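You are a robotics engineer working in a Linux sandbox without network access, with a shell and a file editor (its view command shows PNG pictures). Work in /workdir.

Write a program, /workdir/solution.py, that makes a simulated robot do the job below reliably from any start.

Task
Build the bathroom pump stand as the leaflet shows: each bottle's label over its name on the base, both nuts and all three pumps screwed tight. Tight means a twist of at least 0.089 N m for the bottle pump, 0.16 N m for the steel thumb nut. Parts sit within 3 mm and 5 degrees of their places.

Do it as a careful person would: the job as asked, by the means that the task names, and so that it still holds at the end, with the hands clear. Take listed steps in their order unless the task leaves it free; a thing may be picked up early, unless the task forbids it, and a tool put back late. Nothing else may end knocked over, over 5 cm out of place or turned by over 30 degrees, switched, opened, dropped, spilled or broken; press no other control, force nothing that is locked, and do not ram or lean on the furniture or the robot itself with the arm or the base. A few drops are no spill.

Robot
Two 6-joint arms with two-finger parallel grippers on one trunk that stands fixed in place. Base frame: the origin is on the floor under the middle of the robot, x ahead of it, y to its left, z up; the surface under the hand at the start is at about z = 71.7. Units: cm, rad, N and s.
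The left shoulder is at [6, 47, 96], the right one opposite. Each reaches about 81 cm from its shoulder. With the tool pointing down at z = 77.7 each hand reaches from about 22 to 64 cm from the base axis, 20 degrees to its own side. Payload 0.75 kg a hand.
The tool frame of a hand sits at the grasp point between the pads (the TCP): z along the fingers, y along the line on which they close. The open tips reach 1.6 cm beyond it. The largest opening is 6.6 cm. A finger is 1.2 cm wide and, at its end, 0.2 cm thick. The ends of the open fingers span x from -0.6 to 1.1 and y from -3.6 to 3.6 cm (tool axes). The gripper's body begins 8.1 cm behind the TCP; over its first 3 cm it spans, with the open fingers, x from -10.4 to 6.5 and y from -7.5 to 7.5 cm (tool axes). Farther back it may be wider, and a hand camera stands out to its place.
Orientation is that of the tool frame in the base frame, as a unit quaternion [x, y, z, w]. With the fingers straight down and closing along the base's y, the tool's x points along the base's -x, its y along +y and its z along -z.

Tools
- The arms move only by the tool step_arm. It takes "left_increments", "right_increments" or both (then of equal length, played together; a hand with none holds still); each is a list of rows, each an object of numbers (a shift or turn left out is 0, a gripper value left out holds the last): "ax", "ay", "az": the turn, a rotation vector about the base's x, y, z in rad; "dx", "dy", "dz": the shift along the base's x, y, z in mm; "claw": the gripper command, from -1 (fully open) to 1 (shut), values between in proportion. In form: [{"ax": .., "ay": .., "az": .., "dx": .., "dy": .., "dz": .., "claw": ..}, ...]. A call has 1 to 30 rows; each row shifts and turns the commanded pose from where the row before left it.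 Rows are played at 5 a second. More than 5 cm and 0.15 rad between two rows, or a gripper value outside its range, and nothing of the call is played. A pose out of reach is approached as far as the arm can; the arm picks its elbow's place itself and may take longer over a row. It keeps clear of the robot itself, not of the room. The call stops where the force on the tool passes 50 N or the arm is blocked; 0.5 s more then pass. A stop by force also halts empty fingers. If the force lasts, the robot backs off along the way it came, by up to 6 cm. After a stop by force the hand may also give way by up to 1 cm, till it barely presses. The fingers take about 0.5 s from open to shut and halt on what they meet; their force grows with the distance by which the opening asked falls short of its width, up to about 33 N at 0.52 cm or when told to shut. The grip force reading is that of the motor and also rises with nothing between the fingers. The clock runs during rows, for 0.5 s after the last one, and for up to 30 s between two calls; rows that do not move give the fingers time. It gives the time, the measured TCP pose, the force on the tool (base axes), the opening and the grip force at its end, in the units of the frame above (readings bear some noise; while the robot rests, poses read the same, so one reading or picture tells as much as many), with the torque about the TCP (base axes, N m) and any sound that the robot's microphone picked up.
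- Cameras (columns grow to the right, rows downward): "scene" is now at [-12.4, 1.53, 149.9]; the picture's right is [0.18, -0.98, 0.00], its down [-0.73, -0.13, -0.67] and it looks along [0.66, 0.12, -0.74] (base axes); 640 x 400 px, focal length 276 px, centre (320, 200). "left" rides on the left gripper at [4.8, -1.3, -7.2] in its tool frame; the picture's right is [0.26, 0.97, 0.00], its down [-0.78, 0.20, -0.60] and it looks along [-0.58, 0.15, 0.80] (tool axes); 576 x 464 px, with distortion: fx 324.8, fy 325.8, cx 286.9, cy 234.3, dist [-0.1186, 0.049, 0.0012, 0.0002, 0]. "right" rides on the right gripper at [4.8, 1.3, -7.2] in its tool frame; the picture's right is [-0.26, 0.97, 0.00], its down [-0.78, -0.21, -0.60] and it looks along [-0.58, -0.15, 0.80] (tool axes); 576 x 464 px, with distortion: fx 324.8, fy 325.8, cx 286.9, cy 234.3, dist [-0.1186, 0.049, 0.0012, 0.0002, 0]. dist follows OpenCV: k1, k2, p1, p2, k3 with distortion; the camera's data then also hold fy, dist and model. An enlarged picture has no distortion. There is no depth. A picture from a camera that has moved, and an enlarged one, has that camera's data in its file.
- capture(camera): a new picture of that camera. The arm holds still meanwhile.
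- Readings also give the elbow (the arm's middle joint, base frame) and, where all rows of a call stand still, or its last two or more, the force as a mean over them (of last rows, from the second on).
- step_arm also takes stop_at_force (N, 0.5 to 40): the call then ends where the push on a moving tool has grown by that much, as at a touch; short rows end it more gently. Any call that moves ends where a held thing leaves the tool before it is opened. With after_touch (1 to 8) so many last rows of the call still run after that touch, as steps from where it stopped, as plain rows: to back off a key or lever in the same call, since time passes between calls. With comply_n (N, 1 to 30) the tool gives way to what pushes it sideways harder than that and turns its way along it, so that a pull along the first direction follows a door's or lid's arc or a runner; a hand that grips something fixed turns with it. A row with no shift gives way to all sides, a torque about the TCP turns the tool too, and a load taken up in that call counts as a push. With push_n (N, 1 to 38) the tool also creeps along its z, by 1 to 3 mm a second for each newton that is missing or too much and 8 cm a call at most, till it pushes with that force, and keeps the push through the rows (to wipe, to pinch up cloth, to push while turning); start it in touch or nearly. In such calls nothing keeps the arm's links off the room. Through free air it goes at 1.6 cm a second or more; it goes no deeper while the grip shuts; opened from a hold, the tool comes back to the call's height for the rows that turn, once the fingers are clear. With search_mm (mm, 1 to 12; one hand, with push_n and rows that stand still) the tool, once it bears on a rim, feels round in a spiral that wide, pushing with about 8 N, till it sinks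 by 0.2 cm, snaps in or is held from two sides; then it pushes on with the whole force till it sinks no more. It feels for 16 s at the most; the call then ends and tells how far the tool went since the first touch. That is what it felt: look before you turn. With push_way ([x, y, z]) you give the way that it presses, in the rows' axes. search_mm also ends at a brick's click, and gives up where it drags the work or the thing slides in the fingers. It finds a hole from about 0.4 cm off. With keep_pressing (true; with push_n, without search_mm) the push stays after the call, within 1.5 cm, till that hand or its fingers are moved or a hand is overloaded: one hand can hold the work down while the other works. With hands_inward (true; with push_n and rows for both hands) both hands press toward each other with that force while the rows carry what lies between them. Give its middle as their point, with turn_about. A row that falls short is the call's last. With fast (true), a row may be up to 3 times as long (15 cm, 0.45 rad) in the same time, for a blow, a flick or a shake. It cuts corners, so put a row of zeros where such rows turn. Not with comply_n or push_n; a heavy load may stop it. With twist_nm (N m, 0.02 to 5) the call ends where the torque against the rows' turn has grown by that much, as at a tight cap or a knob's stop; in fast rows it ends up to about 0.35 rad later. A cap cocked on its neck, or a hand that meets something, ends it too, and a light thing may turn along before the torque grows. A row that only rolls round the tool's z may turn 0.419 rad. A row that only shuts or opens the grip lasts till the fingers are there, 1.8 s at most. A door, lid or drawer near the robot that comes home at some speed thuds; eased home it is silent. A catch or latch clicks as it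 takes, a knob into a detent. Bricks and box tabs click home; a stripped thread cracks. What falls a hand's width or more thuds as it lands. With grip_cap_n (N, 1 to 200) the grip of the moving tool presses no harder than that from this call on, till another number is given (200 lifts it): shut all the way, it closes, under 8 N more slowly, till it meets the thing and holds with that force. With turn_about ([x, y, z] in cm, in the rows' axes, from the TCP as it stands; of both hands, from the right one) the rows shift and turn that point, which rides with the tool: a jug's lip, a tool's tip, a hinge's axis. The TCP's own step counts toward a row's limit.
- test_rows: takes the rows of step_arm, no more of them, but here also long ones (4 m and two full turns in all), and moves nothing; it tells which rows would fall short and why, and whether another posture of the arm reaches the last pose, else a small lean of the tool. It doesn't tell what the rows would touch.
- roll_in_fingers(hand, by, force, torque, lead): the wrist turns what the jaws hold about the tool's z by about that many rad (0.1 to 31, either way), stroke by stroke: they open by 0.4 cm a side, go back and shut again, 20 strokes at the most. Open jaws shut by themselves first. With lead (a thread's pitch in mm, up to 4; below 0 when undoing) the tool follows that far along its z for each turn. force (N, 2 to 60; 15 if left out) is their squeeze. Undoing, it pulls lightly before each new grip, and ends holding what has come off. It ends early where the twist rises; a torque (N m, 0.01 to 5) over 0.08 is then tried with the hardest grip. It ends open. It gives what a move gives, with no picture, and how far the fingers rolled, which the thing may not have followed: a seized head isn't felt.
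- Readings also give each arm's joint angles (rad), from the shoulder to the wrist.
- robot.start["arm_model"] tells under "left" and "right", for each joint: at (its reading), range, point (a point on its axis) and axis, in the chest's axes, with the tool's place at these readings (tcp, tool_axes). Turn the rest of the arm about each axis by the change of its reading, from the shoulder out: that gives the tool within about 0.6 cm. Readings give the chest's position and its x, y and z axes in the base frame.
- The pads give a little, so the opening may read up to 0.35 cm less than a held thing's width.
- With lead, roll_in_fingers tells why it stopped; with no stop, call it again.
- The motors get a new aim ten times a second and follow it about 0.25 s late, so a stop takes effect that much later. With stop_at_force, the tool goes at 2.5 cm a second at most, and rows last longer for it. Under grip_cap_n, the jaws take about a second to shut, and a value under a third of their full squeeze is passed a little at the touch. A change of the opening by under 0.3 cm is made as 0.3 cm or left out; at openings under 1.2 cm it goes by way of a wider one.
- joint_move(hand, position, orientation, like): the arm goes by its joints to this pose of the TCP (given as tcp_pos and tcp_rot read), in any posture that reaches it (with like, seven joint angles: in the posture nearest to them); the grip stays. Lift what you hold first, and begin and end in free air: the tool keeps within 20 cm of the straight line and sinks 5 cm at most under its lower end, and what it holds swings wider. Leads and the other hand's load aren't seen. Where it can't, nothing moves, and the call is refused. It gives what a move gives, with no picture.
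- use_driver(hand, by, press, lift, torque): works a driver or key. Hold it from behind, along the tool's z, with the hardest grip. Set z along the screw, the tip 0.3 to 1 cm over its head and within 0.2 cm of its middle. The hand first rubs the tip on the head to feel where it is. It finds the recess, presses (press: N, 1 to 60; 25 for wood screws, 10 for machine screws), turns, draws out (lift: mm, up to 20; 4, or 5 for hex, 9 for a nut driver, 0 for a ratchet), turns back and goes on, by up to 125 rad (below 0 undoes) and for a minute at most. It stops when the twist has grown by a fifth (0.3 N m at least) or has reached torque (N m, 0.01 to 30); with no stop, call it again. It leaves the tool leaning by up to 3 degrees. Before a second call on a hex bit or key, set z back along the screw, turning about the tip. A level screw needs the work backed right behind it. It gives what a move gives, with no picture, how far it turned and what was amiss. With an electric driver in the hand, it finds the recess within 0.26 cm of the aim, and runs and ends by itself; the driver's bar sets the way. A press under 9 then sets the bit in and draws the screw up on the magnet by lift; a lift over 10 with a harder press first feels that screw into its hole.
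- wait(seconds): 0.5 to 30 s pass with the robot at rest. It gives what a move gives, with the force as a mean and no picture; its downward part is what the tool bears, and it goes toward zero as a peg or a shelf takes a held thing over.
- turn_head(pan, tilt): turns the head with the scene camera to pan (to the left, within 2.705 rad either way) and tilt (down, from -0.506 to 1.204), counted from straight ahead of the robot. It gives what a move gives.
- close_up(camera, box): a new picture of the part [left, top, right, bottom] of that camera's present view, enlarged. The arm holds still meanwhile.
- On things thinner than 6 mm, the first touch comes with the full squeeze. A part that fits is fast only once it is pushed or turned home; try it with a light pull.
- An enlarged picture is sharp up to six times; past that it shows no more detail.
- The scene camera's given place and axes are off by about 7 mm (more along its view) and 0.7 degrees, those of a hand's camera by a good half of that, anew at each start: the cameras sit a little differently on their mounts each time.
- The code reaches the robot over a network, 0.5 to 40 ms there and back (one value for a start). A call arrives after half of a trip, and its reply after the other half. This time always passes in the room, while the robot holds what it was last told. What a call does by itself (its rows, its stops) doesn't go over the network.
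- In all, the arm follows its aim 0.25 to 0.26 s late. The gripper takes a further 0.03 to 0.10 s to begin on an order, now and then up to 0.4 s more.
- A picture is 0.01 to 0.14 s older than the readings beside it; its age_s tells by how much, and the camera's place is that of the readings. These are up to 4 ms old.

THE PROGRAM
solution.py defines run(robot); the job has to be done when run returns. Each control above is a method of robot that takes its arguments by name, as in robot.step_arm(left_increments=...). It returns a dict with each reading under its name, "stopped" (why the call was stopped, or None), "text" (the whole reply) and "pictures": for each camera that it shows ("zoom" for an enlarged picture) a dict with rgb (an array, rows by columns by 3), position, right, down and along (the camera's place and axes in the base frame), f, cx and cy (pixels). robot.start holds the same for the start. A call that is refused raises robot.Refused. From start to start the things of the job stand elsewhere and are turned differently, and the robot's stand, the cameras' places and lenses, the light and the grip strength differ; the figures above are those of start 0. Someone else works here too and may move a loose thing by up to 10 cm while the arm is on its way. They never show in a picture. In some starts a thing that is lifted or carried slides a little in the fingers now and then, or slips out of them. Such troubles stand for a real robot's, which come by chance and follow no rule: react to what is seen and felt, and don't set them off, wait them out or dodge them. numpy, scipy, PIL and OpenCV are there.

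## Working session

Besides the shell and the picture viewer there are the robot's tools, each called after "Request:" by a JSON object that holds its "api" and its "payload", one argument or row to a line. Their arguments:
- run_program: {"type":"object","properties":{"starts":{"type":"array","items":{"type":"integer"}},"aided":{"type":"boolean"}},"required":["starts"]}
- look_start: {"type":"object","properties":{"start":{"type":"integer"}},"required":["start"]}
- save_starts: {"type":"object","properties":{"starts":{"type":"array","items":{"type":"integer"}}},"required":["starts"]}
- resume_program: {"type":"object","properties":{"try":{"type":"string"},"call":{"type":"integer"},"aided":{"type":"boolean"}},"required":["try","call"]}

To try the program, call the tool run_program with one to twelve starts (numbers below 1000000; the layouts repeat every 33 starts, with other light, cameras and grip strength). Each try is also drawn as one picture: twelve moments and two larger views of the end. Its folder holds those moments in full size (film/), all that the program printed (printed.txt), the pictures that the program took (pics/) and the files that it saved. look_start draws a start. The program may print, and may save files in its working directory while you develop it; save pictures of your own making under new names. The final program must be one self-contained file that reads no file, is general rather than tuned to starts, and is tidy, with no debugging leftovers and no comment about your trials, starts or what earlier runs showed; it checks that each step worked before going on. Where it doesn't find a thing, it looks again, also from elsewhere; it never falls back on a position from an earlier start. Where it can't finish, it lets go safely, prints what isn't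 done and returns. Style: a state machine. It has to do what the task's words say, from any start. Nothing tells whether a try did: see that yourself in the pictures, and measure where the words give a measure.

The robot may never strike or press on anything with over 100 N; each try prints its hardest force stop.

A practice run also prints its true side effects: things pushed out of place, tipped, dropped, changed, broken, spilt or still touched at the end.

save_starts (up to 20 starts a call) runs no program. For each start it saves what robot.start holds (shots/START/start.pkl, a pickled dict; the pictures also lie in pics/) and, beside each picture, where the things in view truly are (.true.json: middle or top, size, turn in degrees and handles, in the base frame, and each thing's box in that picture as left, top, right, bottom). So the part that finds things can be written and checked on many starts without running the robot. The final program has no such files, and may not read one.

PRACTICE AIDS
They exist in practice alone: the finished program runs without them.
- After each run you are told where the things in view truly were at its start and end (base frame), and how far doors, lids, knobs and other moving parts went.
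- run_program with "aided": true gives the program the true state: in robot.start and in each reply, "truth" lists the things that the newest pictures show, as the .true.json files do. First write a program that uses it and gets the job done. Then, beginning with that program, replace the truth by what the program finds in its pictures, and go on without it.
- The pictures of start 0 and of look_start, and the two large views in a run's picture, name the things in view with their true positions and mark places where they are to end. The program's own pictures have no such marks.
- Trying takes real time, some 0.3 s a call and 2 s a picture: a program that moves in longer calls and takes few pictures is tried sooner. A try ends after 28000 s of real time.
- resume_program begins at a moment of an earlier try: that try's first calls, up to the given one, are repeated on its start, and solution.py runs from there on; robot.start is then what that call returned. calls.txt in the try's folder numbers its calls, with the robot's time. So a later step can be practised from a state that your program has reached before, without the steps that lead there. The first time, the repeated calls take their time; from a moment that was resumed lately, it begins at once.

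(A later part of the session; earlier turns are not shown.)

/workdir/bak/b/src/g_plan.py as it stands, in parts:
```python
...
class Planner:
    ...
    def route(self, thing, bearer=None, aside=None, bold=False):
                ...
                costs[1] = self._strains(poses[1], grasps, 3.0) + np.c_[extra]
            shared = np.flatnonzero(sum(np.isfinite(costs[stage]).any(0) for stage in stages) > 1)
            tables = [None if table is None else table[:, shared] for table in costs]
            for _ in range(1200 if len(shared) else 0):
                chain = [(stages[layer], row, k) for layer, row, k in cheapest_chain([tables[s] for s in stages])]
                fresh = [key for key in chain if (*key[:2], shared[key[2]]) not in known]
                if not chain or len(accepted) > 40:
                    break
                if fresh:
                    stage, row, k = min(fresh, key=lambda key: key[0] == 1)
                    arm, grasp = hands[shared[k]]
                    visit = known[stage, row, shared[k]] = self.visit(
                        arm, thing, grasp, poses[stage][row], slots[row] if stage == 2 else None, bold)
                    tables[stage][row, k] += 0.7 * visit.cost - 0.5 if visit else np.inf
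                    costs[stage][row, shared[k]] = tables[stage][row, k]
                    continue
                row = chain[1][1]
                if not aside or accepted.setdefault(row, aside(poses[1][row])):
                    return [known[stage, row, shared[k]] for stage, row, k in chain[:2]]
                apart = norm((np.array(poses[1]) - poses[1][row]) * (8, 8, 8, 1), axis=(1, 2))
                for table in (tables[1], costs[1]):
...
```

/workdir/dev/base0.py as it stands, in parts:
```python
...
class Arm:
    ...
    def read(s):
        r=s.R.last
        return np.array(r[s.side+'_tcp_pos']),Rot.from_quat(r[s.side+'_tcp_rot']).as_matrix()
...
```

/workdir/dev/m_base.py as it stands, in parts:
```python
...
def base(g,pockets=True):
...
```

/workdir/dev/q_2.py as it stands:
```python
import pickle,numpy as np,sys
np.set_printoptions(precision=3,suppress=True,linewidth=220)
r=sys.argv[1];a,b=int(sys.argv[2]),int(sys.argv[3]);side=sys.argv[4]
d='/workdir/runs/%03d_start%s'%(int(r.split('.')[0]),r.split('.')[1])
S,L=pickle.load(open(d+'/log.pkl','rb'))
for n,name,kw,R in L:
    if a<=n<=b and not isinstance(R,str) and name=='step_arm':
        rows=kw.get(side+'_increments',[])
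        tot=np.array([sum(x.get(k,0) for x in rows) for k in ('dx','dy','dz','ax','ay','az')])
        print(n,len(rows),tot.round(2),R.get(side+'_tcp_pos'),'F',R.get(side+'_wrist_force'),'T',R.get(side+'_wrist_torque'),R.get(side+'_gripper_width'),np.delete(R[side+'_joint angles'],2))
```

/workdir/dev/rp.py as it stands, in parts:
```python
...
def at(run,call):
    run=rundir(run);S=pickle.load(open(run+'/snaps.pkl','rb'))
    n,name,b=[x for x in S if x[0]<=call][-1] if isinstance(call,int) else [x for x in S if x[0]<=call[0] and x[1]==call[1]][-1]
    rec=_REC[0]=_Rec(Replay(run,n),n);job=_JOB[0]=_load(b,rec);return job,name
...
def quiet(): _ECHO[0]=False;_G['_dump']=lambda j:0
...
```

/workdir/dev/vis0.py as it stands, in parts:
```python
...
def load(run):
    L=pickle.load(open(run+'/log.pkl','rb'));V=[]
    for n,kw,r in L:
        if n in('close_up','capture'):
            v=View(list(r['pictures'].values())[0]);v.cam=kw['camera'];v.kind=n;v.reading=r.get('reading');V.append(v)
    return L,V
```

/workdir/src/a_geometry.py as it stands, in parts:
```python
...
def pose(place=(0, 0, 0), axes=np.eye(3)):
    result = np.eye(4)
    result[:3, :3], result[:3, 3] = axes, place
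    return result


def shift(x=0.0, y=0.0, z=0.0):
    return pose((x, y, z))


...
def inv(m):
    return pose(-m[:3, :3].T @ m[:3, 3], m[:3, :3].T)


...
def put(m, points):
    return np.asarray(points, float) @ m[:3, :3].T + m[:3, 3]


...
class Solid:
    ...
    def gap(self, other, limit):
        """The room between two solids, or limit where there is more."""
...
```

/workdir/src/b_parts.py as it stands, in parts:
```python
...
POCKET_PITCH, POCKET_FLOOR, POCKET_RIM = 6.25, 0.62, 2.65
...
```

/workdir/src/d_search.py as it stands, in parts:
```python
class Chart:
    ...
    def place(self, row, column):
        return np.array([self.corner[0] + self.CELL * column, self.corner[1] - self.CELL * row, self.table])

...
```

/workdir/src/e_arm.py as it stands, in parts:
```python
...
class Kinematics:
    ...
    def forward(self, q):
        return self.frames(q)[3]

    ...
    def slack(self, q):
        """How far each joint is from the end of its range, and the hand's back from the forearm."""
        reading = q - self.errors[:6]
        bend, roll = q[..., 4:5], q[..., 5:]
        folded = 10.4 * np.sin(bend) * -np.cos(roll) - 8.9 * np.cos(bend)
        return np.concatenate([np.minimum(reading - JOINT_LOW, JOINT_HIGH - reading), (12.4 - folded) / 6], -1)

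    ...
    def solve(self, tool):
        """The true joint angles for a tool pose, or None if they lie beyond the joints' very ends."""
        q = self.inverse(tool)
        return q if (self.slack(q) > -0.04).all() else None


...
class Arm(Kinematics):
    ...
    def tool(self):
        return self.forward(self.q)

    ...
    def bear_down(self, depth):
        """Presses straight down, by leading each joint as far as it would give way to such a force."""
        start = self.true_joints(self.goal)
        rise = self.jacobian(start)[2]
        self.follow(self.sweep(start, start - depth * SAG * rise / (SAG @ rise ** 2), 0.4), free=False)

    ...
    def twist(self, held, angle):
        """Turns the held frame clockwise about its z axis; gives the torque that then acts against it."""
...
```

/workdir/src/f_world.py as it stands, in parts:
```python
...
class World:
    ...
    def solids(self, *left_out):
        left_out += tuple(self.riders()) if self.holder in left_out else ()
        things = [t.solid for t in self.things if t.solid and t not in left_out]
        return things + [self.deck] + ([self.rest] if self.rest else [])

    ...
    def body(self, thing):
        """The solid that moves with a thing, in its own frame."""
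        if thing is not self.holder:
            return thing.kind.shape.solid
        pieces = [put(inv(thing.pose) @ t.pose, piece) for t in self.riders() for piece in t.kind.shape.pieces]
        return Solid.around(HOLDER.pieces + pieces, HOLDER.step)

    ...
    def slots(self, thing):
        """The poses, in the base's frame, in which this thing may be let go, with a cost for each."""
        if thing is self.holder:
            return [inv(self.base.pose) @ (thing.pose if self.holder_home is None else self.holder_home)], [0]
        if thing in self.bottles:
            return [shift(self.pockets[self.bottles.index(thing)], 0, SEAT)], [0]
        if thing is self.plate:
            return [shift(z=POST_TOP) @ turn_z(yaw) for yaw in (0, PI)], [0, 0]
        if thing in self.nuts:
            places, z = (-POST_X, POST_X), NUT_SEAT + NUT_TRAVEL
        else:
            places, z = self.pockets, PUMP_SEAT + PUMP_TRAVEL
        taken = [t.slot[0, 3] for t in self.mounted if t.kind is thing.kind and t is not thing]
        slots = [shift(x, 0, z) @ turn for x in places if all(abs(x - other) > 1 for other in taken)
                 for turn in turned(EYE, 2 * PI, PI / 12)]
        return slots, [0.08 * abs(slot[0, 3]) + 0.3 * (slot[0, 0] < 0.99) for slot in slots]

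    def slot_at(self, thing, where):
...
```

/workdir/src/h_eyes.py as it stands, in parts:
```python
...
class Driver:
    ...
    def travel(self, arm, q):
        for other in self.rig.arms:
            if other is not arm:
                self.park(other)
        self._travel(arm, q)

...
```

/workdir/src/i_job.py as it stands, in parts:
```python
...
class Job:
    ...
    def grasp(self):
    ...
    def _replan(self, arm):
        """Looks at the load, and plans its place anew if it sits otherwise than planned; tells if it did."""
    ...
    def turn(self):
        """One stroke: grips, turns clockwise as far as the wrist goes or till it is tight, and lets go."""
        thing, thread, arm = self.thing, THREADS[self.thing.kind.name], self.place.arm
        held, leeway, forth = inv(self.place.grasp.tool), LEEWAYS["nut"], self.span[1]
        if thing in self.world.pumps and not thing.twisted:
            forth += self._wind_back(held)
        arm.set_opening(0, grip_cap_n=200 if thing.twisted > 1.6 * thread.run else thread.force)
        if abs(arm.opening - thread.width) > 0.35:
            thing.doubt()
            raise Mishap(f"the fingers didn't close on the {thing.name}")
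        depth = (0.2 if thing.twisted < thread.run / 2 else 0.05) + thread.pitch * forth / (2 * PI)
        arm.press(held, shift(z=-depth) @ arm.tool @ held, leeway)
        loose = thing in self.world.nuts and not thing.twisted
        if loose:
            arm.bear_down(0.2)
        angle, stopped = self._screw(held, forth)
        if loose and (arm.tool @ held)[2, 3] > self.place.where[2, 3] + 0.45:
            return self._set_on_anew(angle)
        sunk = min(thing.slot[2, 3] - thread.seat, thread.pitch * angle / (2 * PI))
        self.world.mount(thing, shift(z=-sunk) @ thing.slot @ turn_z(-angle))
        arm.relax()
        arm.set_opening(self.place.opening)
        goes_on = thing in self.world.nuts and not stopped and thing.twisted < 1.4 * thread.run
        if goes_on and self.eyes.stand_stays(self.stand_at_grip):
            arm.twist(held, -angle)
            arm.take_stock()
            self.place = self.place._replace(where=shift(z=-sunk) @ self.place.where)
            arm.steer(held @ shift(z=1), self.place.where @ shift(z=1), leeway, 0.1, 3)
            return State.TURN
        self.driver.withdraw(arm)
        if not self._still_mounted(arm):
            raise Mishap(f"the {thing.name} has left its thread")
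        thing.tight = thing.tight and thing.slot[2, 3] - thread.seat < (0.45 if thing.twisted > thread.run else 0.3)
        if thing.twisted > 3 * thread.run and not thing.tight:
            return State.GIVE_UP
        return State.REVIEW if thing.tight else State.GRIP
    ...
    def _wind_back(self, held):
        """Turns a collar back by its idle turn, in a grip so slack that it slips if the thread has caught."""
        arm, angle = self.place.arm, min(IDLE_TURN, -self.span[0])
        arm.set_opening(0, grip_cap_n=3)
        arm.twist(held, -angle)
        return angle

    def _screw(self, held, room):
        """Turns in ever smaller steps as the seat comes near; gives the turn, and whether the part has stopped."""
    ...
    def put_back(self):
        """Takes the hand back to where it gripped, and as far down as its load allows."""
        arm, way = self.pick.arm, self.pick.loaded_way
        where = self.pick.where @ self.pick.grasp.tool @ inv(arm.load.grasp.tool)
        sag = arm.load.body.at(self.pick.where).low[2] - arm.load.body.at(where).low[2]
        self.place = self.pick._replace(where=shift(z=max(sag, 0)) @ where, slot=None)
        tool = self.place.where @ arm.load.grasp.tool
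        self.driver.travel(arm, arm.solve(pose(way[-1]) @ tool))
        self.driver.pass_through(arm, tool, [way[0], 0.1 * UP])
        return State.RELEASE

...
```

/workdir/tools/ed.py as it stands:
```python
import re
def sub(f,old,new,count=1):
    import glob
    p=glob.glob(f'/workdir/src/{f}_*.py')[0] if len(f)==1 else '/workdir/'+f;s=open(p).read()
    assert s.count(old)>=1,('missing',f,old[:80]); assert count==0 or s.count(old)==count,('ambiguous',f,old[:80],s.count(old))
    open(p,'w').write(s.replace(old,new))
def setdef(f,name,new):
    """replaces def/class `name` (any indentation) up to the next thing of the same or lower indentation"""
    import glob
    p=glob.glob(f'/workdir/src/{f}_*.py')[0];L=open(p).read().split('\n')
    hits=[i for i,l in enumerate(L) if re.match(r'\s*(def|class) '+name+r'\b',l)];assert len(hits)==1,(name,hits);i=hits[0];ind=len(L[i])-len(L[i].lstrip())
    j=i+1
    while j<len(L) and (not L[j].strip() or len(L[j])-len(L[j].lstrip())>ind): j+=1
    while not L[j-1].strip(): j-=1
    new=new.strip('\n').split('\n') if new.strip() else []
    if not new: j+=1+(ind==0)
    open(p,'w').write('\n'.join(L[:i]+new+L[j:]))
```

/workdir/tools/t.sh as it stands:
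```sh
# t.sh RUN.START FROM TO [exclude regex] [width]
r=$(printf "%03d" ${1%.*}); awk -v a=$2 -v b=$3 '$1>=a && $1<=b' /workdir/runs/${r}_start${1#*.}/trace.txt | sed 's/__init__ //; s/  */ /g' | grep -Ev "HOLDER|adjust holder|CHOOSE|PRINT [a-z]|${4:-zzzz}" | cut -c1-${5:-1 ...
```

```bash
cd /workdir && python3 - <<'EOF'
exec(open('/workdir/tools/ed.py').read())
sub('f','''        return slots, [0.08 * abs(slot[0, 3]) + 0.3 * (slot[0, 0] < 0.99) for slot in slots]
''','''        return slots, [self._crowding(thing, slot) + 0.3 * (slot[0, 0] < 0.99) for slot in slots]

    def _crowding(self, thing, slot):
        """A cost for putting a pump where the hand will have to pass it with the next ones."""
        waiting = [t.pose[:3, 3] for t in self.loose if thing in self.pumps and t in self.pumps and t is not thing]
        side = np.sign(put(inv(self.base.last_pose), np.mean(waiting, 0))[0]) if waiting else 0
        return 0.08 * abs(slot[0, 3]) + 0.22 * (side * slot[0, 3] + POCKET_PITCH)
''')
sub('i','''        if thing in self.world.pumps and not thing.twisted:
            forth += self._wind_back(held)
''','''        fresh = not thing.twisted
        if fresh:
            arm.bear_down(0.05)
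            forth += self._wind_back(held) if thing in self.world.pumps else 0
''')
sub('i','''        loose = thing in self.world.nuts and not thing.twisted
        if loose:
            arm.bear_down(0.2)
        angle, stopped = self._screw(held, forth)
        if loose and (arm.tool @ held)[2, 3] > self.place.where[2, 3] + 0.45:
''','''        if fresh:
            arm.bear_down(0.15)
        angle, stopped = self._screw(held, forth)
        if fresh and thing in self.world.nuts and (arm.tool @ held)[2, 3] > self.place.where[2, 3] + 0.45:
''')
EOF
cat dev/dry2.py; sh tools/t.sh 68.442 575 700 'fit<|twist|steer|see_st|set_op|find|press' | cut -c1-170 | head -70
```

```text
# dry run from the worlds seen in real runs: dry2.py RUN...
exec(open('/workdir/dev/dry.py').read())
for r in sys.argv[1:]:
  for d in sorted(glob.glob('/workdir/runs/%03d_start*'%int(r))):
    s=int(d.split('start')[1])
    try:
        S=pickle.load(open(d+'/snaps.pkl','rb'));b=next(x[2] for x in S if x[1] in('GRASP','SHOVE'));del S
        job=_JOB[0]=_load(b,None);W=job.world;job.planner.mishaps=[]
        for t in W.things:
            if t.pose is None and t.last_pose is not None: t.set_pose(t.last_pose)
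            if t.pose is not None: t.examined=True
        job.driver.park=lambda a:None;job.eyes.refute=lambda t:None;t0=time.process_time()
        res,notes=dry(job)
        print(r,s,'L%d'%(s%33),res,*notes,'moves',''.join(str(t.moves) for t in W.parts+[W.holder]),f'{time.process_time()-t0:.0f}s','bold'*any(' bold' in l and 'None' not in l for l in _OUT),flush=True)
    except Exception: print(r,s,'CRASH',_tb.format_exc()[-200:],flush=True)
 580 635 screw 4.70 True total 38.3 tight True idle 0.116 
 585 640 fit_mounted nut1 (-11.57,-0.02,12.51 y-34.4 t0.3) TRUE z12.5 y144 t0 
 585 640 REVIEW nut1
 593 640 route pump0 r w3.0 t45 o2.2 c0.9 @37,-18 -> r w3.0 t45 o2.2 c1.6 slot0 
 593 640 GRASP pump0
 597 650 adjust pump0 True (37.27,-18.02,74.00 y176.0 t89.6) ERR[ 0.02 -0.07 -0.01] y-94 t90 
 604 660 CARRY pump0
 606 660 see_load (34.30,-18.21,77.96 y174.8 t89.6) ERR[-0.18 -0.11 0.15] y-96 t90 open2.96 
 606 660 RECOVER pump0
 614 660 CARRY pump0
 616 660 see_load (34.28,-18.21,77.96 y174.7 t89.4) ERR[-0.2 -0.02 0.15] y-96 t90 open2.96 
 616 660 route pump0 held bold - -> r w3.0 t44 o2.2 c1.7 slot0 
 616 660 RECOVER pump0
 624 660 CARRY pump0
 626 660 see_load (34.28,-18.22,77.96 y174.6 t89.4) ERR[-0.2 -0.02 0.14] y-96 t90 open2.96 
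 626 660 route pump0 held aside bold - -> r w3.0 t48 o2.2 c0.2 @30,-33 cpu3
 626 660 RECOVER pump0
 626 660 PUT_BACK pump0
 628 674 RELEASE pump0
 631 677 EXAMINE pump0
 635 681 examine pump0 (37.20,-18.23,73.94 y176.4 t89.8) ERR[ 0.15 -0.15 -0.07] y-93 t90 w0.00 frontTrue 
 635 681 EXAMINE pump2
 639 686 examine pump2 (49.76,-20.34,74.80 y-85.3 t89.4) ERR[ 0.05 -0.1 0.01] y5 t90 w0.00 frontTrue 
 639 686 route pump0 r w3.0 t31 o2.2 c0.2 @37,-18 -> r w3.0 t60 o2.2 c1.6 slot6 
 639 686 GRASP pump0
 642 692 adjust pump0 True (37.24,-18.17,73.99 y176.3 t89.8) ERR[ 0.19 -0.1 -0.02] y-93 t90 
 648 700 CARRY pump0
 650 700 see_load (37.07,-18.06,77.91 y176.6 t89.2) ERR[-0.08 -0.08 0.18] y-93 t90 open2.96 
 653 706 see_load (32.16,-2.17,99.14 y-106.1 t0.8) ERR[ 0.17 -0.3 0.14] y-106 t1 open2.96 
 653 706 SEAT pump0
 658 708 see_load (32.33,-2.31,97.54 y-106.3 t0.2) ERR[ 0.14 -0.3 0.24] y-107 t0 open2.96 
 662 711 lower to 9.30 at 9.16 
 663 712 lower to 7.60 at 7.27 
 664 716 lower to 1.70 at 1.46 
 665 718 lower to -0.30 at 0.76 
 666 720 lower to 1.80 at 1.70 
 668 720 see_load (32.57,-2.48,87.83 y-107.1 t1.3) ERR[ 0.07 -0.23 0.23] y-108 t2 open2.96 
 673 724 lower to -0.30 at 0.18 
 673 724 RELEASE pump0
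 678 728 fit_mounted pump0 (6.17,0.00,13.79 y-15.0 t0.6) TRUE z13.7 y-15 t0 
 678 728 GRIP pump0
 678 728 stroke pump0 r w3.0 t0 o1.4 c0.0 slot6 [-4.2 1.5] for [-0.29 5.99] 
 682 732 fit_mounted pump0 (6.20,-0.02,13.64 y-15.5 t1.6) TRUE z13.7 y-15 t0 
 686 738 LIFT pump0
 688 742 lower to 1.70 at 1.50 
 691 743 SEAT pump0
 695 743 see_load (32.16,-2.22,87.86 y-89.3 t1.7) ERR[-0.04 -0.23 0.18] y-90 t1 open2.93 
 699 747 lower to -0.30 at 0.08 
 699 747 RELEASE pump0
```

```bash
cd /workdir && sh tools/t.sh 68.450 860 1000 'fit<|twist|see_|find' | cut -c1-170 | head -80
```

```text
 860 938 press miss d[0.18 0.18 0.16|0.2 -0.3 0.1] F[-1.0, 0.1, 3.2] 
 860 938 lower to 1.70 at 1.86 
 861 940 press miss d[0.26 0.36 1.04|1.0 -0.4 -0.0] F[-3.0, -4.1, 10.2] 
 861 940 lower to -0.30 at 0.74 
 862 942 press miss d[0.24 0.10 0.28|-0.1 -0.6 0.1] F[8.8, 7.1, -6.4] 
 862 942 lower to 1.80 at 2.08 
 867 944 steer 1 steps, miss d[0.02 -0.03 0.06|0.2 0.6 -0.1] 
 868 945 press miss d[0.02 -0.00 0.48|1.3 0.8 0.2] F[-0.1, -2.3, 8.5] 
 868 945 lower to -0.30 at 0.18 
 868 945 RELEASE pump0
 873 949 fit_mounted pump0 (-6.25,0.06,13.76 y149.9 t0.1) TRUE z13.7 y150 t0 
 873 949 GRIP pump0
 873 949 stroke pump0 r w3.0 t7 o1.4 c0.0 slot-6 [-3.1 0.5] for [ 2.59 -3.7 ] 
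 877 954 fit_mounted pump0 (-6.27,0.07,13.75 y150.2 t0.4) TRUE z13.7 y150 t0 
 881 960 steer 3 steps, miss d[0.01 0.08 0.02|0.5 0.2 0.0] 
 886 965 steer 4 steps, miss d[-0.07 -0.07 -0.22|-0.5 -0.0 0.0] 
 886 965 LIFT pump0
 887 966 set_opening right 0.0 -> 2.93 grip33.2 
 888 968 press miss d[-0.02 -0.09 0.08|0.5 -0.2 -0.3] F[-2.5, -2.5, -4.0] 
 888 968 lower to 1.70 at 1.78 
 891 971 SEAT pump0
 901 976 steer 4 steps, miss d[-0.02 -0.04 0.09|0.1 0.5 -0.1] 
 902 977 press miss d[0.00 0.08 0.42|-0.1 0.2 -0.2] F[-10.2, -12.5, 3.3] 
 902 977 lower to -0.30 at 0.12 
 902 977 RELEASE pump0
 904 979 !! RELEASE pump0 Mishap('the arm has no straight way to its aim') @ line<pass_through<release
 904 979 RECOVER pump0
 906 986 REVIEW pump0
 912 986 EXAMINE pump0
 916 992 fit_mounted pump0 (-6.25,-0.02,13.65 y-33.3 t0.7) TRUE z13.7 y-33 t0 
 916 992 examine pump0 (41.47,-1.00,85.09 y65.3 t0.7) ERR[-0.21 -0.42 -0.01] y66 t0 w0.00 frontTrue 
 916 992 GRIP pump0
 916 992 stroke pump0 l w3.0 t7 o1.4 c0.0 slot-6 [-0.6 0.2] for [-0.61 5.67] 
 920 1001 fit_mounted pump0 (-6.23,-0.06,13.61 y-32.6 t1.1) TRUE z13.7 y-33 t0 
 921 1004 steer 0 steps, miss d[-0.12 0.10 0.08|0.1 0.2 0.5] 
 922 1005 steer 0 steps, miss d[-0.08 -0.06 0.02|-0.1 0.0 -0.2] 
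 922 1005 LIFT pump0
 923 1006 set_opening left 0.0 -> 2.93 grip32.6 
 924 1008 press miss d[0.01 -0.02 0.08|-1.0 -0.3 -0.0] F[9.1, -12.7, -3.3] 
 924 1008 lower to 1.70 at 1.78 
 927 1010 SEAT pump0
 938 1015 steer 5 steps, miss d[0.11 -0.13 0.42|-1.0 -0.2 -0.8] 
 939 1017 press miss d[0.23 -0.13 1.10|-0.4 -0.1 -0.7] F[-8.8, 14.6, 8.4] 
 939 1017 lower to -0.30 at 0.80 
 940 1019 press miss d[0.02 -0.09 -0.14|-0.6 0.1 -0.7] F[10.4, -18.4, -1.1] 
 940 1019 lower to 1.80 at 1.66 
 945 1020 steer 1 steps, miss d[-0.02 0.00 -0.07|-0.4 0.7 -0.8] 
 946 1022 press miss d[0.04 0.08 0.53|0.4 0.3 0.3] F[-10.5, 16.6, 4.1] 
 946 1022 lower to -0.30 at 0.23 
 946 1022 RELEASE pump0
 948 1024 !! RELEASE pump0 Mishap('the arm has no straight way to its aim') @ line<pass_through<release
 948 1024 RECOVER pump0
 950 1030 REVIEW pump0
 956 1030 EXAMINE pump0
 960 1036 fit_mounted pump0 (-6.25,-0.00,13.70 y1.9 t0.9) TRUE z13.7 y2 t0 
 960 1036 examine pump0 (41.45,-1.01,85.15 y100.5 t0.9) ERR[-0.28 -0.37 0.04] y101 t0 w0.00 frontTrue 
 960 1036 GRIP pump0
 960 1036 stroke pump0 r w3.0 t0 o1.4 c0.0 slot-6 [-0.4 5.3] for [6.28] 
 963 1041 fit_mounted pump0 (-6.24,-0.05,13.80 y3.3 t0.7) TRUE z13.7 y2 t0 
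 972 1049 steer 0 steps, miss d[-0.06 0.06 -0.10|-0.0 0.0 0.3] 
 977 1055 steer 4 steps, miss d[-0.01 0.09 0.18|0.3 0.4 0.1] 
 977 1055 TURN pump0
 978 1057 set_opening right 0.0 -> 1.75 grip4.2 
 980 1059 set_opening right 0.0 -> 1.75 grip19.6 
 980 1059 !! TURN pump0 Mishap("the fingers didn't close on the pump") @ turn
 980 1059 RECOVER pump0
 983 1065 REVIEW pump0
 989 1065 EXAMINE pump0
 993 1071 fit_mounted pump0 (-6.29,-0.03,13.62 y27.2 t0.8) TRUE z13.7 y28 t0 
 993 1071 examine pump0 (41.48,-1.04,85.07 y125.9 t0.8) ERR[-0.12 -0.45 -0.03] y127 t0 w0.00 frontTrue 
 993 1071 GRIP pump0
 993 1071 stroke pump0 r w3.0 t0 o1.4 c0.0 slot-6 [-0. 5.7] for [ 0.45 -5.84] 
 997 1077 fit_mounted pump0 (-6.20,0.11,13.71 y29.1 t0.9) TRUE z13.7 y28 t0 
 998 1079 steer 0 steps, miss d[-0.15 -0.09 -0.12|-0.2 0.2 0.1] 
 999 1081 steer 0 steps, miss d[-0.07 0.00 0.04|0.1 0.1 0.1] 
 999 1081 LIFT pump0
1000 1082 set_opening right 0.0 -> 2.93 grip32.7 
```

```bash
cd /workdir && python3 dev/q_2.py 68.450 961 982 right | cut -c1-200; sh tools/t.sh 68.450 960 964 | cut -c1-170; sh tools/t.sh 68.450 994 1000 'fit<' | cut -c1-170;  python3 dev/q_2.py 68.450 998 1000 right | cut -c1-200
```

```text
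961 15 [ 56.57 -46.4  -80.17  -0.94   0.05   4.2 ] [39.35, -2.51, 93.71] F [-9.8, -10.0, -1.1] T [-0.02, -0.01, -0.11] 4.43 [ 0.927  0.759  0.812  0.003  1.539 -2.423]
964 1 [-2.68  0.29  5.63  0.01  0.   -0.11] [39.22, -2.61, 93.7] F [-7.1, -10.0, -3.1] T [0.05, -0.12, 0.14] 4.43 [ 0.927  0.759  0.812  0.007  1.546 -2.33 ]
965 1 [-0.   -0.   -0.    0.    0.01 -0.1 ] [39.31, -2.47, 93.67] F [4.9, 7.3, 1.4] T [-0.14, 0.02, 0.07] 4.43 [ 0.927  0.759  0.812  0.007  1.539 -2.232]
966 1 [-0.   -0.   -0.    0.    0.01 -0.1 ] [39.31, -2.45, 93.61] F [10.8, 13.1, 2.9] T [-0.13, -0.01, 0.16] 4.43 [ 0.927  0.759  0.813  0.007  1.536 -2.133]
967 1 [-0.   -0.   -0.    0.    0.01 -0.1 ] [39.27, -2.56, 93.6] F [0.3, -2.1, -1.4] T [0.12, -0.03, 0.11] 4.43 [ 0.927  0.759  0.815  0.005  1.539 -2.03 ]
968 1 [-0.   -0.   -0.   -0.   -0.01  0.11] [39.26, -2.54, 93.52] F [-0.5, 0.6, -1.4] T [0.11, 0.0, -0.1] 4.43 [ 0.927  0.759  0.817  0.007  1.538 -2.122]
969 1 [-0.   -0.   -0.   -0.   -0.01  0.1 ] [39.25, -2.55, 93.52] F [1.8, 3.0, -1.8] T [0.03, 0.05, -0.13] 4.43 [ 0.927  0.759  0.817  0.007  1.539 -2.227]
970 1 [-0.   -0.   -0.   -0.   -0.01  0.1 ] [39.25, -2.55, 93.44] F [6.3, 9.2, 1.6] T [-0.05, 0.11, -0.12] 4.43 [ 0.927  0.759  0.819  0.007  1.536 -2.327]
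971 1 [-0.   -0.   -0.   -0.   -0.01  0.1 ] [39.21, -2.61, 93.49] F [0.5, 0.2, -2.4] T [-0.02, 0.01, -0.12] 4.43 [ 0.927  0.759  0.819  0.007  1.541 -2.426]
972 6 [ 15.25  13.91 -43.1   -0.     0.01   0.  ] [40.5, -1.05, 89.83] F [-12.7, -15.2, -2.8] T [0.02, -0.15, -0.15] 4.43 [ 0.925  0.878  0.719  0.007  1.515 -2.436]
973 5 [  7.15   8.01 -20.25   0.    -0.    -0.02] [41.27, -0.27, 87.88] F [-2.2, -2.1, 0.8] T [-0.07, 0.05, 0.06] 4.43 [ 0.922  0.955  0.639  0.01   1.517 -2.438]
974 2 [-3.67  0.79 -4.23 -0.01  0.01  0.01] [41.11, -0.26, 87.52] F [1.4, 1.1, 2.3] T [0.06, 0.0, -0.02] 4.43 [ 0.922  0.955  0.649  0.016  1.51  -2.436]
975 2 [ 2.57  1.36 19.8   0.02 -0.03 -0.  ] [41.32, -0.26, 88.03] F [5.8, 7.5, -2.8] T [0.05, -0.04, 0.0] 4.43 [ 0.922  0.953  0.634  0.007  1.52  -2.436]
976 2 [ -2.33  -0.96 -21.33  -0.02   0.03   0.  ] [41.22, -0.33, 87.39] F [-12.5, -18.0, -1.9] T [0.03, -0.14, 0.03] 4.43 [ 0.922  0.97   0.621  0.01   1.531 -2.436]
977 2 [ 1.27  2.45 21.1   0.03 -0.02  0.  ] [41.24, -0.13, 87.88] F [5.5, 7.4, -2.7] T [-0.1, -0.03, 0.01] 4.43 [ 0.922  0.963  0.62   0.016  1.527 -2.436]
978 1 [0 0 0 0 0 0] [41.31, -0.05, 88.81] F [-8.2, -11.3, 0.3] T [0.04, -0.11, 0.0] 1.75 [ 0.92   0.953  0.609  0.016  1.538 -2.436]
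979 1 [ 0.06 -1.81 -9.09 -0.03 -0.01  0.29] [41.39, -0.04, 88.8] F [-2.3, -2.1, 1.6] T [-0.03, 0.1, -0.1] 1.75 [ 0.92   0.955  0.607  0.012  1.536 -2.71 ]
980 1 [0 0 0 0 0 0] [41.4, -0.02, 88.66] F [3.6, 4.6, 2.7] T [-0.13, 0.05, -0.11] 1.75 [ 0.92   0.955  0.611  0.012  1.531 -2.719]
981 1 [0 0 0 0 0 0] [41.45, -0.05, 88.4] F [12.0, 15.7, 5.7] T [-0.16, 0.13, 0.06] 2.95 [ 0.92   0.955  0.621  0.01   1.52  -2.719]
982 6 [-15.03 -20.26  59.91   0.02  -0.01  -0.  ] [39.87, -2.12, 93.41] F [13.1, 16.4, 1.0] T [0.06, -0.06, 0.01] 2.95 [ 0.92   0.771  0.799  0.01   1.518 -2.717]
 960 1036 fit<_fit_mounted> PUMP_BODY q0.69 n170 d[-0.12 0.07 0.05|0.0 0.6 0.0] 
 960 1036 fit<_fit_mounted> PUMP_BODY q0.65 n168 d[-0.06 0.04 0.63|-0.6 -0.3 0.0] 
 960 1036 fit<_fit_mounted> PUMP_BODY q0.69 n170 d[-0.12 0.07 0.05|0.0 0.6 -0.0] 
 960 1036 fit<_fit_mounted> PUMP_BODY q0.28 n172 d[-0.14 0.04 0.15|0.1 -0.2 0.0] 
 960 1036 fit<_fit_mounted> PUMP_BODY q0.31 n172 d[-0.12 -0.05 0.18|0.6 0.1 0.0] 
 960 1036 fit<_fit_mounted> PUMP_BODY q0.31 n170 d[-0.08 -0.09 0.04|0.1 0.5 0.0] 
 960 1036 fit<_fit_mounted> PUMP_BODY q0.42 n169 d[0.01 0.02 0.10|0.7 0.3 -0.0] 
 960 1036 fit<_fit_mounted> PUMP_BODY q0.61 n168 d[0.22 0.15 -0.56|-0.2 4.2 0.0] 
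 960 1036 fit<_fit_mounted> PUMP_BODY q0.42 n169 d[-0.12 -0.03 0.09|-0.3 1.4 0.0] 
 960 1036 fit<_fit_mounted> PUMP_BODY q0.30 n170 d[-0.06 0.13 0.08|0.2 0.7 -0.0] 
 960 1036 fit<_fit_mounted> PUMP_BODY q0.29 n171 d[-0.02 0.02 0.05|0.8 -0.3 -0.0] 
 960 1036 fit<_fit_mounted> PUMP q0.68 n202 d[-0.02 0.01 -0.01|0.2 0.3 0.1] 
 960 1036 fit_mounted pump0 (-6.25,-0.00,13.70 y1.9 t0.9) TRUE z13.7 y2 t0 
 960 1036 find leaflet(74,4) holder(60,-23) base(41,5) pump0(41,-1) pump2(69,-37) 
 960 1036 find leaflet(74,4) holder(60,-23) base(41,5) pump0(41,-1) pump2(69,-37) 
 960 1036 examine pump0 (41.45,-1.01,85.15 y100.5 t0.9) ERR[-0.28 -0.37 0.04] y101 t0 w0.00 frontTrue 
 960 1036 GRIP pump0
 960 1036 stroke pump0 r w3.0 t0 o1.4 c0.0 slot-6 [-0.4 5.3] for [6.28] 
 963 1041 fit<fitted> q0.70 n541 d[0.04 0.01 0.00|-0.0 0.0 -0.1] 
 963 1041 fit<see_stand> q0.67 n278 d[0.07 -0.10 0.04|0.0 0.0 0.1] 
 963 1041 see_stand (40.62,5.10,71.45 y98.6 t0.0) ERR[-0.08 -0.5 0.05] y99 t0 drift[ 0.07 -0.09 0.01] 0.08 
 963 1041 fit<_fit_mounted> PUMP_BODY q0.51 n166 d[0.05 0.01 0.13|0.5 -0.2 -0.0] 
 963 1041 fit<_fit_mounted> PUMP_BODY q0.30 n171 d[0.08 -0.01 -0.09|0.4 -1.4 -0.0] 
 963 1041 fit<_fit_mounted> PUMP_BODY q0.50 n167 d[0.04 0.02 0.14|0.5 -0.2 -0.0] 
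 963 1041 fit<_fit_mounted> PUMP_BODY q0.34 n157 d[-0.10 -0.01 0.10|0.1 -0.3 0.0] 
 963 1041 fit<_fit_mounted> PUMP_BODY q0.25 n163 d[-0.06 -0.12 0.02|-0.9 0.0 -0.0] 
 963 1041 fit<_fit_mounted> PUMP_BODY q0.19 n158 d[0.03 -0.07 0.06|-0.3 -0.3 -0.0] 
 963 1041 fit<_fit_mounted> PUMP_BODY q0.29 n166 d[0.01 -0.08 0.02|-0.9 0.6 -0.0] 
 963 1041 fit<_fit_mounted> PUMP_BODY q0.36 n168 d[0.03 -0.03 0.04|-1.6 0.8 -0.0] 
 963 1041 fit<_fit_mounted> PUMP_BODY q0.20 n164 d[0.07 0.10 0.02|0.3 -0.3 0.0] 
 963 1041 fit<_fit_mounted> PUMP_BODY q0.26 n146 d[0.05 0.11 0.12|-0.3 0.0 0.0] 
 963 1041 fit<_fit_mounted> PUMP_BODY q0.33 n143 d[-0.08 0.06 -0.02|-0.6 0.3 -0.0] 
 963 1041 fit<_fit_mounted> PUMP q0.56 n172 d[0.00 0.01 0.02|0.2 -0.1 1.3] 
 963 1041 fit_mounted pump0 (-6.24,-0.05,13.80 y3.3 t0.7) TRUE z13.7 y2 t0 
 964 1042 twist 0.10 torque 0.14 z93.62 
 997 1077 see_stand (40.62,5.09,71.46 y98.6 t0.0) ERR[-0.08 -0.51 0.06] y99 t0 drift[ 0.07 -0.1 0.01] 0.08 
 997 1077 fit_mounted pump0 (-6.20,0.11,13.71 y29.1 t0.9) TRUE z13.7 y28 t0 
 998 1079 steer 0 steps, miss d[-0.15 -0.09 -0.12|-0.2 0.2 0.1] 
 999 1081 steer 0 steps, miss d[-0.07 0.00 0.04|0.1 0.1 0.1] 
 999 1081 LIFT pump0
1000 1082 set_opening right 0.0 -> 2.93 grip32.7 
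998 6 [  9.63  16.13 -38.72  -0.    -0.     0.01] [40.31, -1.32, 89.71] F [-12.3, -15.9, -1.1] T [0.0, -0.1, -0.1] 4.45 [ 0.923  0.86   0.754  0.007  1.501 -2.875]
999 5 [  8.16   9.39 -19.98   0.    -0.    -0.01] [41.06, -0.35, 87.65] F [-13.1, -17.1, -2.0] T [0.06, -0.06, 0.06] 4.45 [ 0.923  0.942  0.667  0.007  1.501 -2.875]
1000 1 [0 0 0 0 0 0] [41.13, -0.29, 87.66] F [-3.4, -4.6, 0.5] T [-0.05, 0.11, 0.11] 2.93 [ 0.923  0.953  0.648  0.005  1.511 -2.875]
```

```bash
cd /workdir && cat > dev/q_5.py <<'EOF'
# creep of the hand while the fingers close, against the last steering step
import pickle,numpy as np,glob
np.set_printoptions(precision=2,suppress=True,linewidth=220)
X=[];Y=[]
for d in sorted(glob.glob('/workdir/runs/05[1-8]_start*')+glob.glob('/workdir/runs/06[58]_start*')):
    try: S,L=pickle.load(open(d+'/log.pkl','rb'))
    except Exception: continue
    L=[x for x in L if x[1]=='step_arm' and not isinstance(x[3],str)]
    for p,a,b in zip(L,L[1:],L[2:]):
        for s in('left','right'):
            ra,rb=a[2].get(s+'_increments'),b[2].get(s+'_increments')
            if ra and rb and len(rb)==1 and rb[0].get('claw',0)>.99 and 'claw' not in ra[0] and a[3][s+'_grip_force']<2.0:
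                X.append((len(ra),sum(r.get('dz',0) for r in ra),a[3][s+'_joint angles'][3],a[3][s+'_tcp_pos'][2]-p[3][s+'_tcp_pos'][2],b[3][s+'_tcp_pos'][2]-a[3][s+'_tcp_pos'][2],a[3][s+'_tcp_pos'][2]));Y.append((d[-12:],b[0],b[3][s+'_gripper_width']))
X=np.array(X)
for lo,hi in((0,.6),(.6,.8),(.8,1.1),(1.1,1.5),(1.5,3)):
    e=(X[:,2]>lo)&(X[:,2]<=hi)
    for name,m in(('long',X[:,0]>2),('up',(X[:,0]<=2)&(X[:,1]>6)),('small',(X[:,0]<=2)&(abs(X[:,1])<=6)),('down',(X[:,0]<=2)&(X[:,1]<-6))):
        k=e&m
        if k.sum(): print(lo,name,k.sum(),'cmd',np.median(X[k,1]).round(0),'moved',np.percentile(X[k,3],[10,50,90]),'creep',np.percentile(X[k,4],[0,3,10,50,90,97,100]))
for k in np.argsort(-X[:,4])[:14]: print(Y[k],X[k])
EOF
python3 dev/q_5.py
```

```text
0 long 9 cmd -22.0 moved [-2.4  -2.25 -2.03] creep [-0.33 -0.29 -0.2  -0.01  0.02  0.03  0.03]
0 up 8 cmd 21.0 moved [-0.03  0.21  0.61] creep [0.   0.   0.01 0.19 0.55 0.58 0.59]
0 small 4 cmd -1.0 moved [-0.22 -0.06  0.3 ] creep [-0.4  -0.37 -0.29 -0.02  0.01  0.02  0.02]
0 down 5 cmd -22.0 moved [-0.74 -0.48 -0.25] creep [-0.65 -0.6  -0.47 -0.07 -0.03 -0.01  0.  ]
0.6 long 65 cmd -22.0 moved [-2.61 -2.3  -0.03] creep [-0.32 -0.21 -0.1   0.    0.02  0.03  0.09]
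0.6 up 67 cmd 18.0 moved [-0.02  0.17  0.52] creep [-0.23 -0.04 -0.    0.03  0.31  0.46  0.93]
0.6 small 69 cmd -0.0 moved [-0.28 -0.02  0.09] creep [-0.37 -0.19 -0.08  0.    0.06  0.21  0.4 ]
0.6 down 66 cmd -20.0 moved [-0.57 -0.26 -0.  ] creep [-0.65 -0.54 -0.35 -0.02  0.01  0.04  0.34]
0.8 long 122 cmd -24.0 moved [-2.63 -2.43 -0.07] creep [-0.39 -0.32 -0.28 -0.03  0.02  0.03  0.07]
0.8 up 224 cmd 11.0 moved [-0.05  0.09  0.36] creep [-0.26 -0.05 -0.01  0.02  0.17  0.29  0.52]
0.8 small 233 cmd 0.0 moved [-0.27 -0.03  0.12] creep [-0.22 -0.15 -0.08  0.    0.02  0.1   0.32]
0.8 down 134 cmd -11.0 moved [-0.44 -0.22  0.04] creep [-0.41 -0.28 -0.14 -0.01  0.    0.04  0.17]
1.1 long 313 cmd -24.0 moved [-2.6  -2.43 -0.06] creep [-0.39 -0.3  -0.18 -0.04  0.    0.01  0.08]
1.1 up 349 cmd 9.0 moved [-0.04  0.03  0.31] creep [-0.13 -0.04 -0.01  0.01  0.11  0.23  0.41]
1.1 small 499 cmd -0.0 moved [-0.24 -0.01  0.02] creep [-0.2  -0.09 -0.03  0.    0.01  0.05  0.25]
1.1 down 155 cmd -10.0 moved [-0.39 -0.19  0.01] creep [-0.3  -0.17 -0.09 -0.01  0.    0.02  0.06]
1.5 long 552 cmd -24.0 moved [-2.58 -2.38  0.  ] creep [-0.34 -0.18 -0.13 -0.02  0.01  0.02  0.11]
1.5 up 192 cmd 8.0 moved [-0.03  0.13  0.27] creep [-0.05 -0.02  0.    0.01  0.09  0.15  0.25]
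1.5 small 1156 cmd 0.0 moved [-0.19 -0.01  0.03] creep [-0.2  -0.05 -0.02  0.    0.01  0.03  0.12]
1.5 down 65 cmd -8.0 moved [-0.36 -0.22 -0.09] creep [-0.17 -0.13 -0.08 -0.02  0.    0.01  0.01]
('068_start450', 978, 1.75) [ 2.   21.1   0.62  0.49  0.93 87.88]
('058_start417', 1020, 2.9) [ 2.    6.8   0.54 -0.01  0.59 87.11]
('056_start394', 1116, 2.9) [ 2.   22.29  0.67  0.46  0.54 88.67]
('068_start450', 1066, 2.9) [ 2.   22.09  0.54  0.49  0.54 87.43]
('058_start426', 1060, 2.96) [ 2.   19.97  0.84  0.32  0.52 87.72]
('054_start332', 731, 2.95) [ 2.   18.92  0.96  0.21  0.52 87.47]
('058_start418', 994, 2.94) [ 2.   19.15  0.73  0.1   0.46 87.59]
('056_start386', 815, 2.94) [ 2.   18.12  0.86  0.12  0.45 87.64]
('052_start330', 836, 2.91) [ 2.    9.89  1.2   0.39  0.41 87.82]
('053_start350', 697, 2.91) [ 2.   18.19  0.94  0.23  0.4  87.99]
('051_start105', 1108, 2.95) [ 2.    2.54  0.68  0.22  0.4  88.55]
('058_start427', 1089, 2.94) [ 2.   20.3   0.63  0.22  0.4  88.05]
('056_start380', 1163, 2.96) [ 2.   20.34  0.73  0.17  0.39 87.06]
('068_start442', 941, 3.0) [ 2.   14.86  1.26  0.02  0.38 88.71]
```

```bash
cd /workdir && python3 - <<'EOF'
exec(open('/workdir/tools/ed.py').read())
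sub('i','''        arm.twist(held, -angle)
        return angle
''','''        arm.twist(held, -angle)
        arm.twist(held, 0.12)
        return angle - 0.12
''')
EOF
cat > dev/r_442b.py <<'EOF'
exec(open('/workdir/dev/rp.py').read())
job,name=at('68.442',(604,'CARRY'));quiet()
W,P=job.world,job.planner;arm=job.pick.arm
print(job.pick.loaded_way,arm.q.round(2),arm.slack(arm.q).round(2),arm.tool.round(2))
job._replan(arm)
obs=W.solids(job.thing);names={id(x.solid):x.name for x in W.things};names[id(W.deck)]='deck';names[id(W.rest)]='rest'
def rooms(q):
    parts=list(zip(arm.parts(q,arm.opening),(0,.6,.8),'fpa'))+[(arm.load.body.at(arm.forward(q)@inv(arm.load.grasp.tool)),0,'L')]
    return sorted((round(float(p.gap(o,5)-m),1),n,names[id(o)]) for p,m,n in parts for o in obs)[:4]
for z in (0,2,4,6,8,10,14):
    q=arm.solve(shift(z=z)@arm.tool);print(z,q is not None and (arm.slack(q).min().round(2),arm.slack(q).argmin(),rooms(q)))
q=arm.solve(pose(job.place.loaded_way[-1])@job.place.where@arm.load.grasp.tool);print(q.round(2),rooms(q))
for m in(4,1.8,1,.6): print(m,bool(P.travel(arm,q,m)))
EOF
python3 dev/r_442b.py
```

```text
[array([0. , 0. , 0.8]), array([-3.05, -0.21,  3.82])] [ 1.14  0.47  2.27 -1.64  0.69  2.78] [0.75 0.72 0.53 1.14 0.46 0.18 2.19] [[ -0.69   0.08   0.72  33.16]
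 [  0.17   0.99   0.05 -18.26]
 [ -0.7    0.15  -0.69  78.76]
 [  0.     0.     0.     1.  ]]
0 (np.float64(0.18), np.int64(5), [(1.9, 'p', 'plate'), (2.3, 'p', 'deck'), (2.3, 'p', 'nut'), (3.0, 'p', 'base')])
2 (np.float64(0.28), np.int64(5), [(1.8, 'p', 'deck'), (2.0, 'p', 'plate'), (2.5, 'L', 'holder'), (2.6, 'p', 'nut')])
4 (np.float64(0.38), np.int64(5), [(0.5, 'L', 'holder'), (2.6, 'p', 'plate'), (2.7, 'p', 'deck'), (3.5, 'p', 'nut')])
6 (np.float64(0.47), np.int64(4), [(0.2, 'L', 'holder'), (3.2, 'p', 'deck'), (3.5, 'p', 'plate'), (4.2, 'a', 'base')])
8 (np.float64(0.49), np.int64(4), [(2.2, 'L', 'holder'), (4.0, 'p', 'deck'), (4.2, 'a', 'base'), (4.2, 'a', 'body wash bottle')])
10 (np.float64(0.51), np.int64(4), [(4.2, 'L', 'holder'), (4.2, 'a', 'base'), (4.2, 'a', 'body wash bottle'), (4.2, 'a', 'conditioner bottle')])
14 (np.float64(0.56), np.int64(4), [(4.2, 'a', 'base'), (4.2, 'a', 'body wash bottle'), (4.2, 'a', 'conditioner bottle'), (4.2, 'a', 'deck')])
[ 1.32  0.52  1.22 -0.76  1.13 -1.81] [(2.6, 'L', 'conditioner bottle'), (4.2, 'a', 'base'), (4.2, 'a', 'body wash bottle'), (4.2, 'a', 'conditioner bottle')]
4 False
1.8 False
1 False
0.6 False
```

```bash
cd /workdir && python3 - <<'EOF'
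exec(open('/workdir/tools/ed.py').read())
sub('i','''        arm, way = self.pick.arm, self.pick.loaded_way
''','''        arm, way = self.pick.arm, self.pick.loaded_way
        self.planner.mishaps += [self.pick] * 2
''')
EOF
cat dev/dry.py | head -60; (OMP_NUM_THREADS=1 timeout 570 python3 dev/dry2.py 68 > /tmp/d68.txt 2>&1 &) ; OMP_NUM_THREADS=1 timeout 570 python3 dev/dry2.py 65 > /tmp/d65.txt 2>&1; cat /tmp/d68.txt /tmp/d65.txt
```

```text
# kinematic dry run of the planner: python3 dev/dry.py real 0 1 2 | mix 100 101 ...
exec(open('/workdir/dev/rp.py').read());_ECHO[0]=False;_G['_dump']=lambda j:0
WS=pickle.load(open('/workdir/dev/worlds.pkl','rb'))
def real(k):
    job=_JOB[0]=_load(WS[k],None);W=job.world
    for t in W.things:
        if t.pose is not None: t.examined=True;t.front_known=t.kind.name!='bottle' or t.front_known
    job.eyes._adopt(W.plate,levelled(W.plate.pose))
    return job
def mix(seed):
    R=np.random.default_rng(seed);keys=[k for k in WS if k!=25]
    while 1:
        job=real(R.choice(keys));W=job.world
        def other():
            o=real(R.choice(keys)).world;_JOB[0]=job;return o
        def jit(things,src,sd,deg,o):
            c=np.mean([t.pose[:3,3] for t in src],0);M=shift(*R.normal(0,sd,2),W.table-o.table)@pose(c)@turn_z(rad(R.normal(0,deg)))@pose(-c)
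            P=[M@t.pose for t in src]
            for t,p in zip(things,P): t.set_pose(p)
        o=other();jit([W.base],[o.base],2.5,12,o)
        if R.random()<.5: o=other()
        jit([W.plate,W.leaflet],[o.plate,o.leaflet],2,5,o);W.rest=REST.solid.at(W.plate.pose@shift(z=-REST_HEIGHT))
        o=other();g=lambda w:[w.holder]+w.nuts+w.pumps;jit(g(W),g(o),2,7,o)
        o=other();jit(W.bottles,o.bottles,2,10,o)
        for b in W.bottles:
            b.front_known=True
            if b.pose[2,2]>.9: jit([b],[b],1,120,W)
        G=[[W.base.solid],[W.plate.solid,W.rest,W.leaflet.solid],[t.solid for t in g(W)],[W.deck]]+[[b.solid] for b in W.bottles]
        if all(a.gap(b,.3)>.25 for A,B in itertools.combinations(G,2) for a in A for b in B) and all(t.solid.low[0]>19 for t in W.things): break
    P=W.grid+UP*(W.table+.1);eye=np.array([-12.5,0,149.5])
    W.bare=(P[:,0]>22)&(np.abs(P[:,1]-2)<58)&~np.any([s.hides(P,eye)|(s.distance(P)<.8) for s in W.solids()],0)
    return job
def dry(job,verbose=False):
    W,P=job.world,job.planner;notes=[];_OUT.clear()
    job._sort_bottles=lambda b:None
    for t in W.things:
        if t.pose is None: W.things.remove(t);[L.remove(t) for L in W.steps+[W.parts] if t in L];notes.append('missing')
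    for _ in range(60):
        s=job.choose().name;t=job.thing
        if s=='GRASP':
            t.moves+=1
            if t is W.holder and W.holder_home is None: W.holder_home=t.pose
            W.bare|=t.solid.distance(W.grid+UP*(W.table+.3))<2.5
            if job.place.slot is not None and t is not W.holder: W.mount(t,job.place.slot)
            else: W.move(t,job.place.where);t.front_known=True
            if t is W.plate and abs(job.pick.grasp.tool[0,3])>7.5: notes.append('plate-end')
        elif s=='GRIP':
            th=THREADS[t.kind.name];turns=job._turns_to_front()
            if turns and not P.stroke(t,th,turns,1.6): notes.append('nolift')
            r=P.stroke(t,th,[2*PI],0)
            if not r: return 'NOSTROKE '+_nm(t),notes
            if r[1][1]<1.5: notes.append(f'short{r[1][1]:.1f}')
            if r[0].grasp.tool[2,2]>-.99: notes.append(f'lean{np.degrees(np.arccos(-r[0].grasp.tool[2,2])):.0f}')
            W.mount(t,shift(t.slot[0,3],0,th.seat));t.tight=True
        elif s=='SHOVE':
            job.tries[State.SHOVE]+=1;d=difference(job.place.where,W.base.pose);a0=P.awkwardness(W.base.pose);W.bare|=(W.base.solid.distance(W.grid+UP*(W.table+.3))<2.5)&(W.grid[:,0]>22);W.move(W.base,job.place.where)
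            notes.append(f'shove({d[0]:.0f},{d[1]:.0f},{np.degrees(d[5]):.0f}d {a0:.1f}>{P.awkwardness(W.base.pose):.1f} {job.pick.arm.side[0]} at {np.round(put(job.pick.where,job.pick.grasp.tool[:3,3])[:2])})')
        elif s=='INSPECT': return 'ok',notes
        else:
            step=next(([t for t in st if not t.done] for st in W.steps if not all(t.done for t in st)),[W.holder])
68 441 L12 ok moves 1111111210 9s 
68 442 L13 ok moves 1111121220 17s 
68 443 L14 ok moves 1111112220 25s 
68 444 L15 ok shove(4,-6,0d 3.4>-0.9 l at [33.  9.]) moves 2111112210 19s 
68 445 L16 ok shove(2,4,0d 2.6>-0.8 l at [26. 12.]) moves 1111121122 13s 
68 446 L17 ok moves 1111111222 13s 
68 447 L18 ok moves 2111111222 17s 
68 448 L19 ok moves 1111122210 14s 
68 449 L20 ok moves 1111111120 9s 
65 396 L0 ok moves 1111112222 19s 
65 397 L1 ok moves 1111212112 8s 
65 398 L2 ok moves 1111111110 4s 
65 399 L3 ok moves 1111122110 13s 
65 400 L4 ok shove(-2,7,10d 1.8>-0.6 l at [34.  8.]) moves 1111112110 13s bold
65 401 L5 ok moves 1111111112 5s 
65 402 L6 ok moves 1111112220 17s 
65 403 L7 ok moves 1111111122 24s bold
65 404 L8 ok plate-end moves 1111111220 15s 
65 405 L9 ok moves 1111112110 11s 
65 406 L10 ok moves 1111121112 6s 
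65 407 L11 ok moves 1111111212 16s 
```

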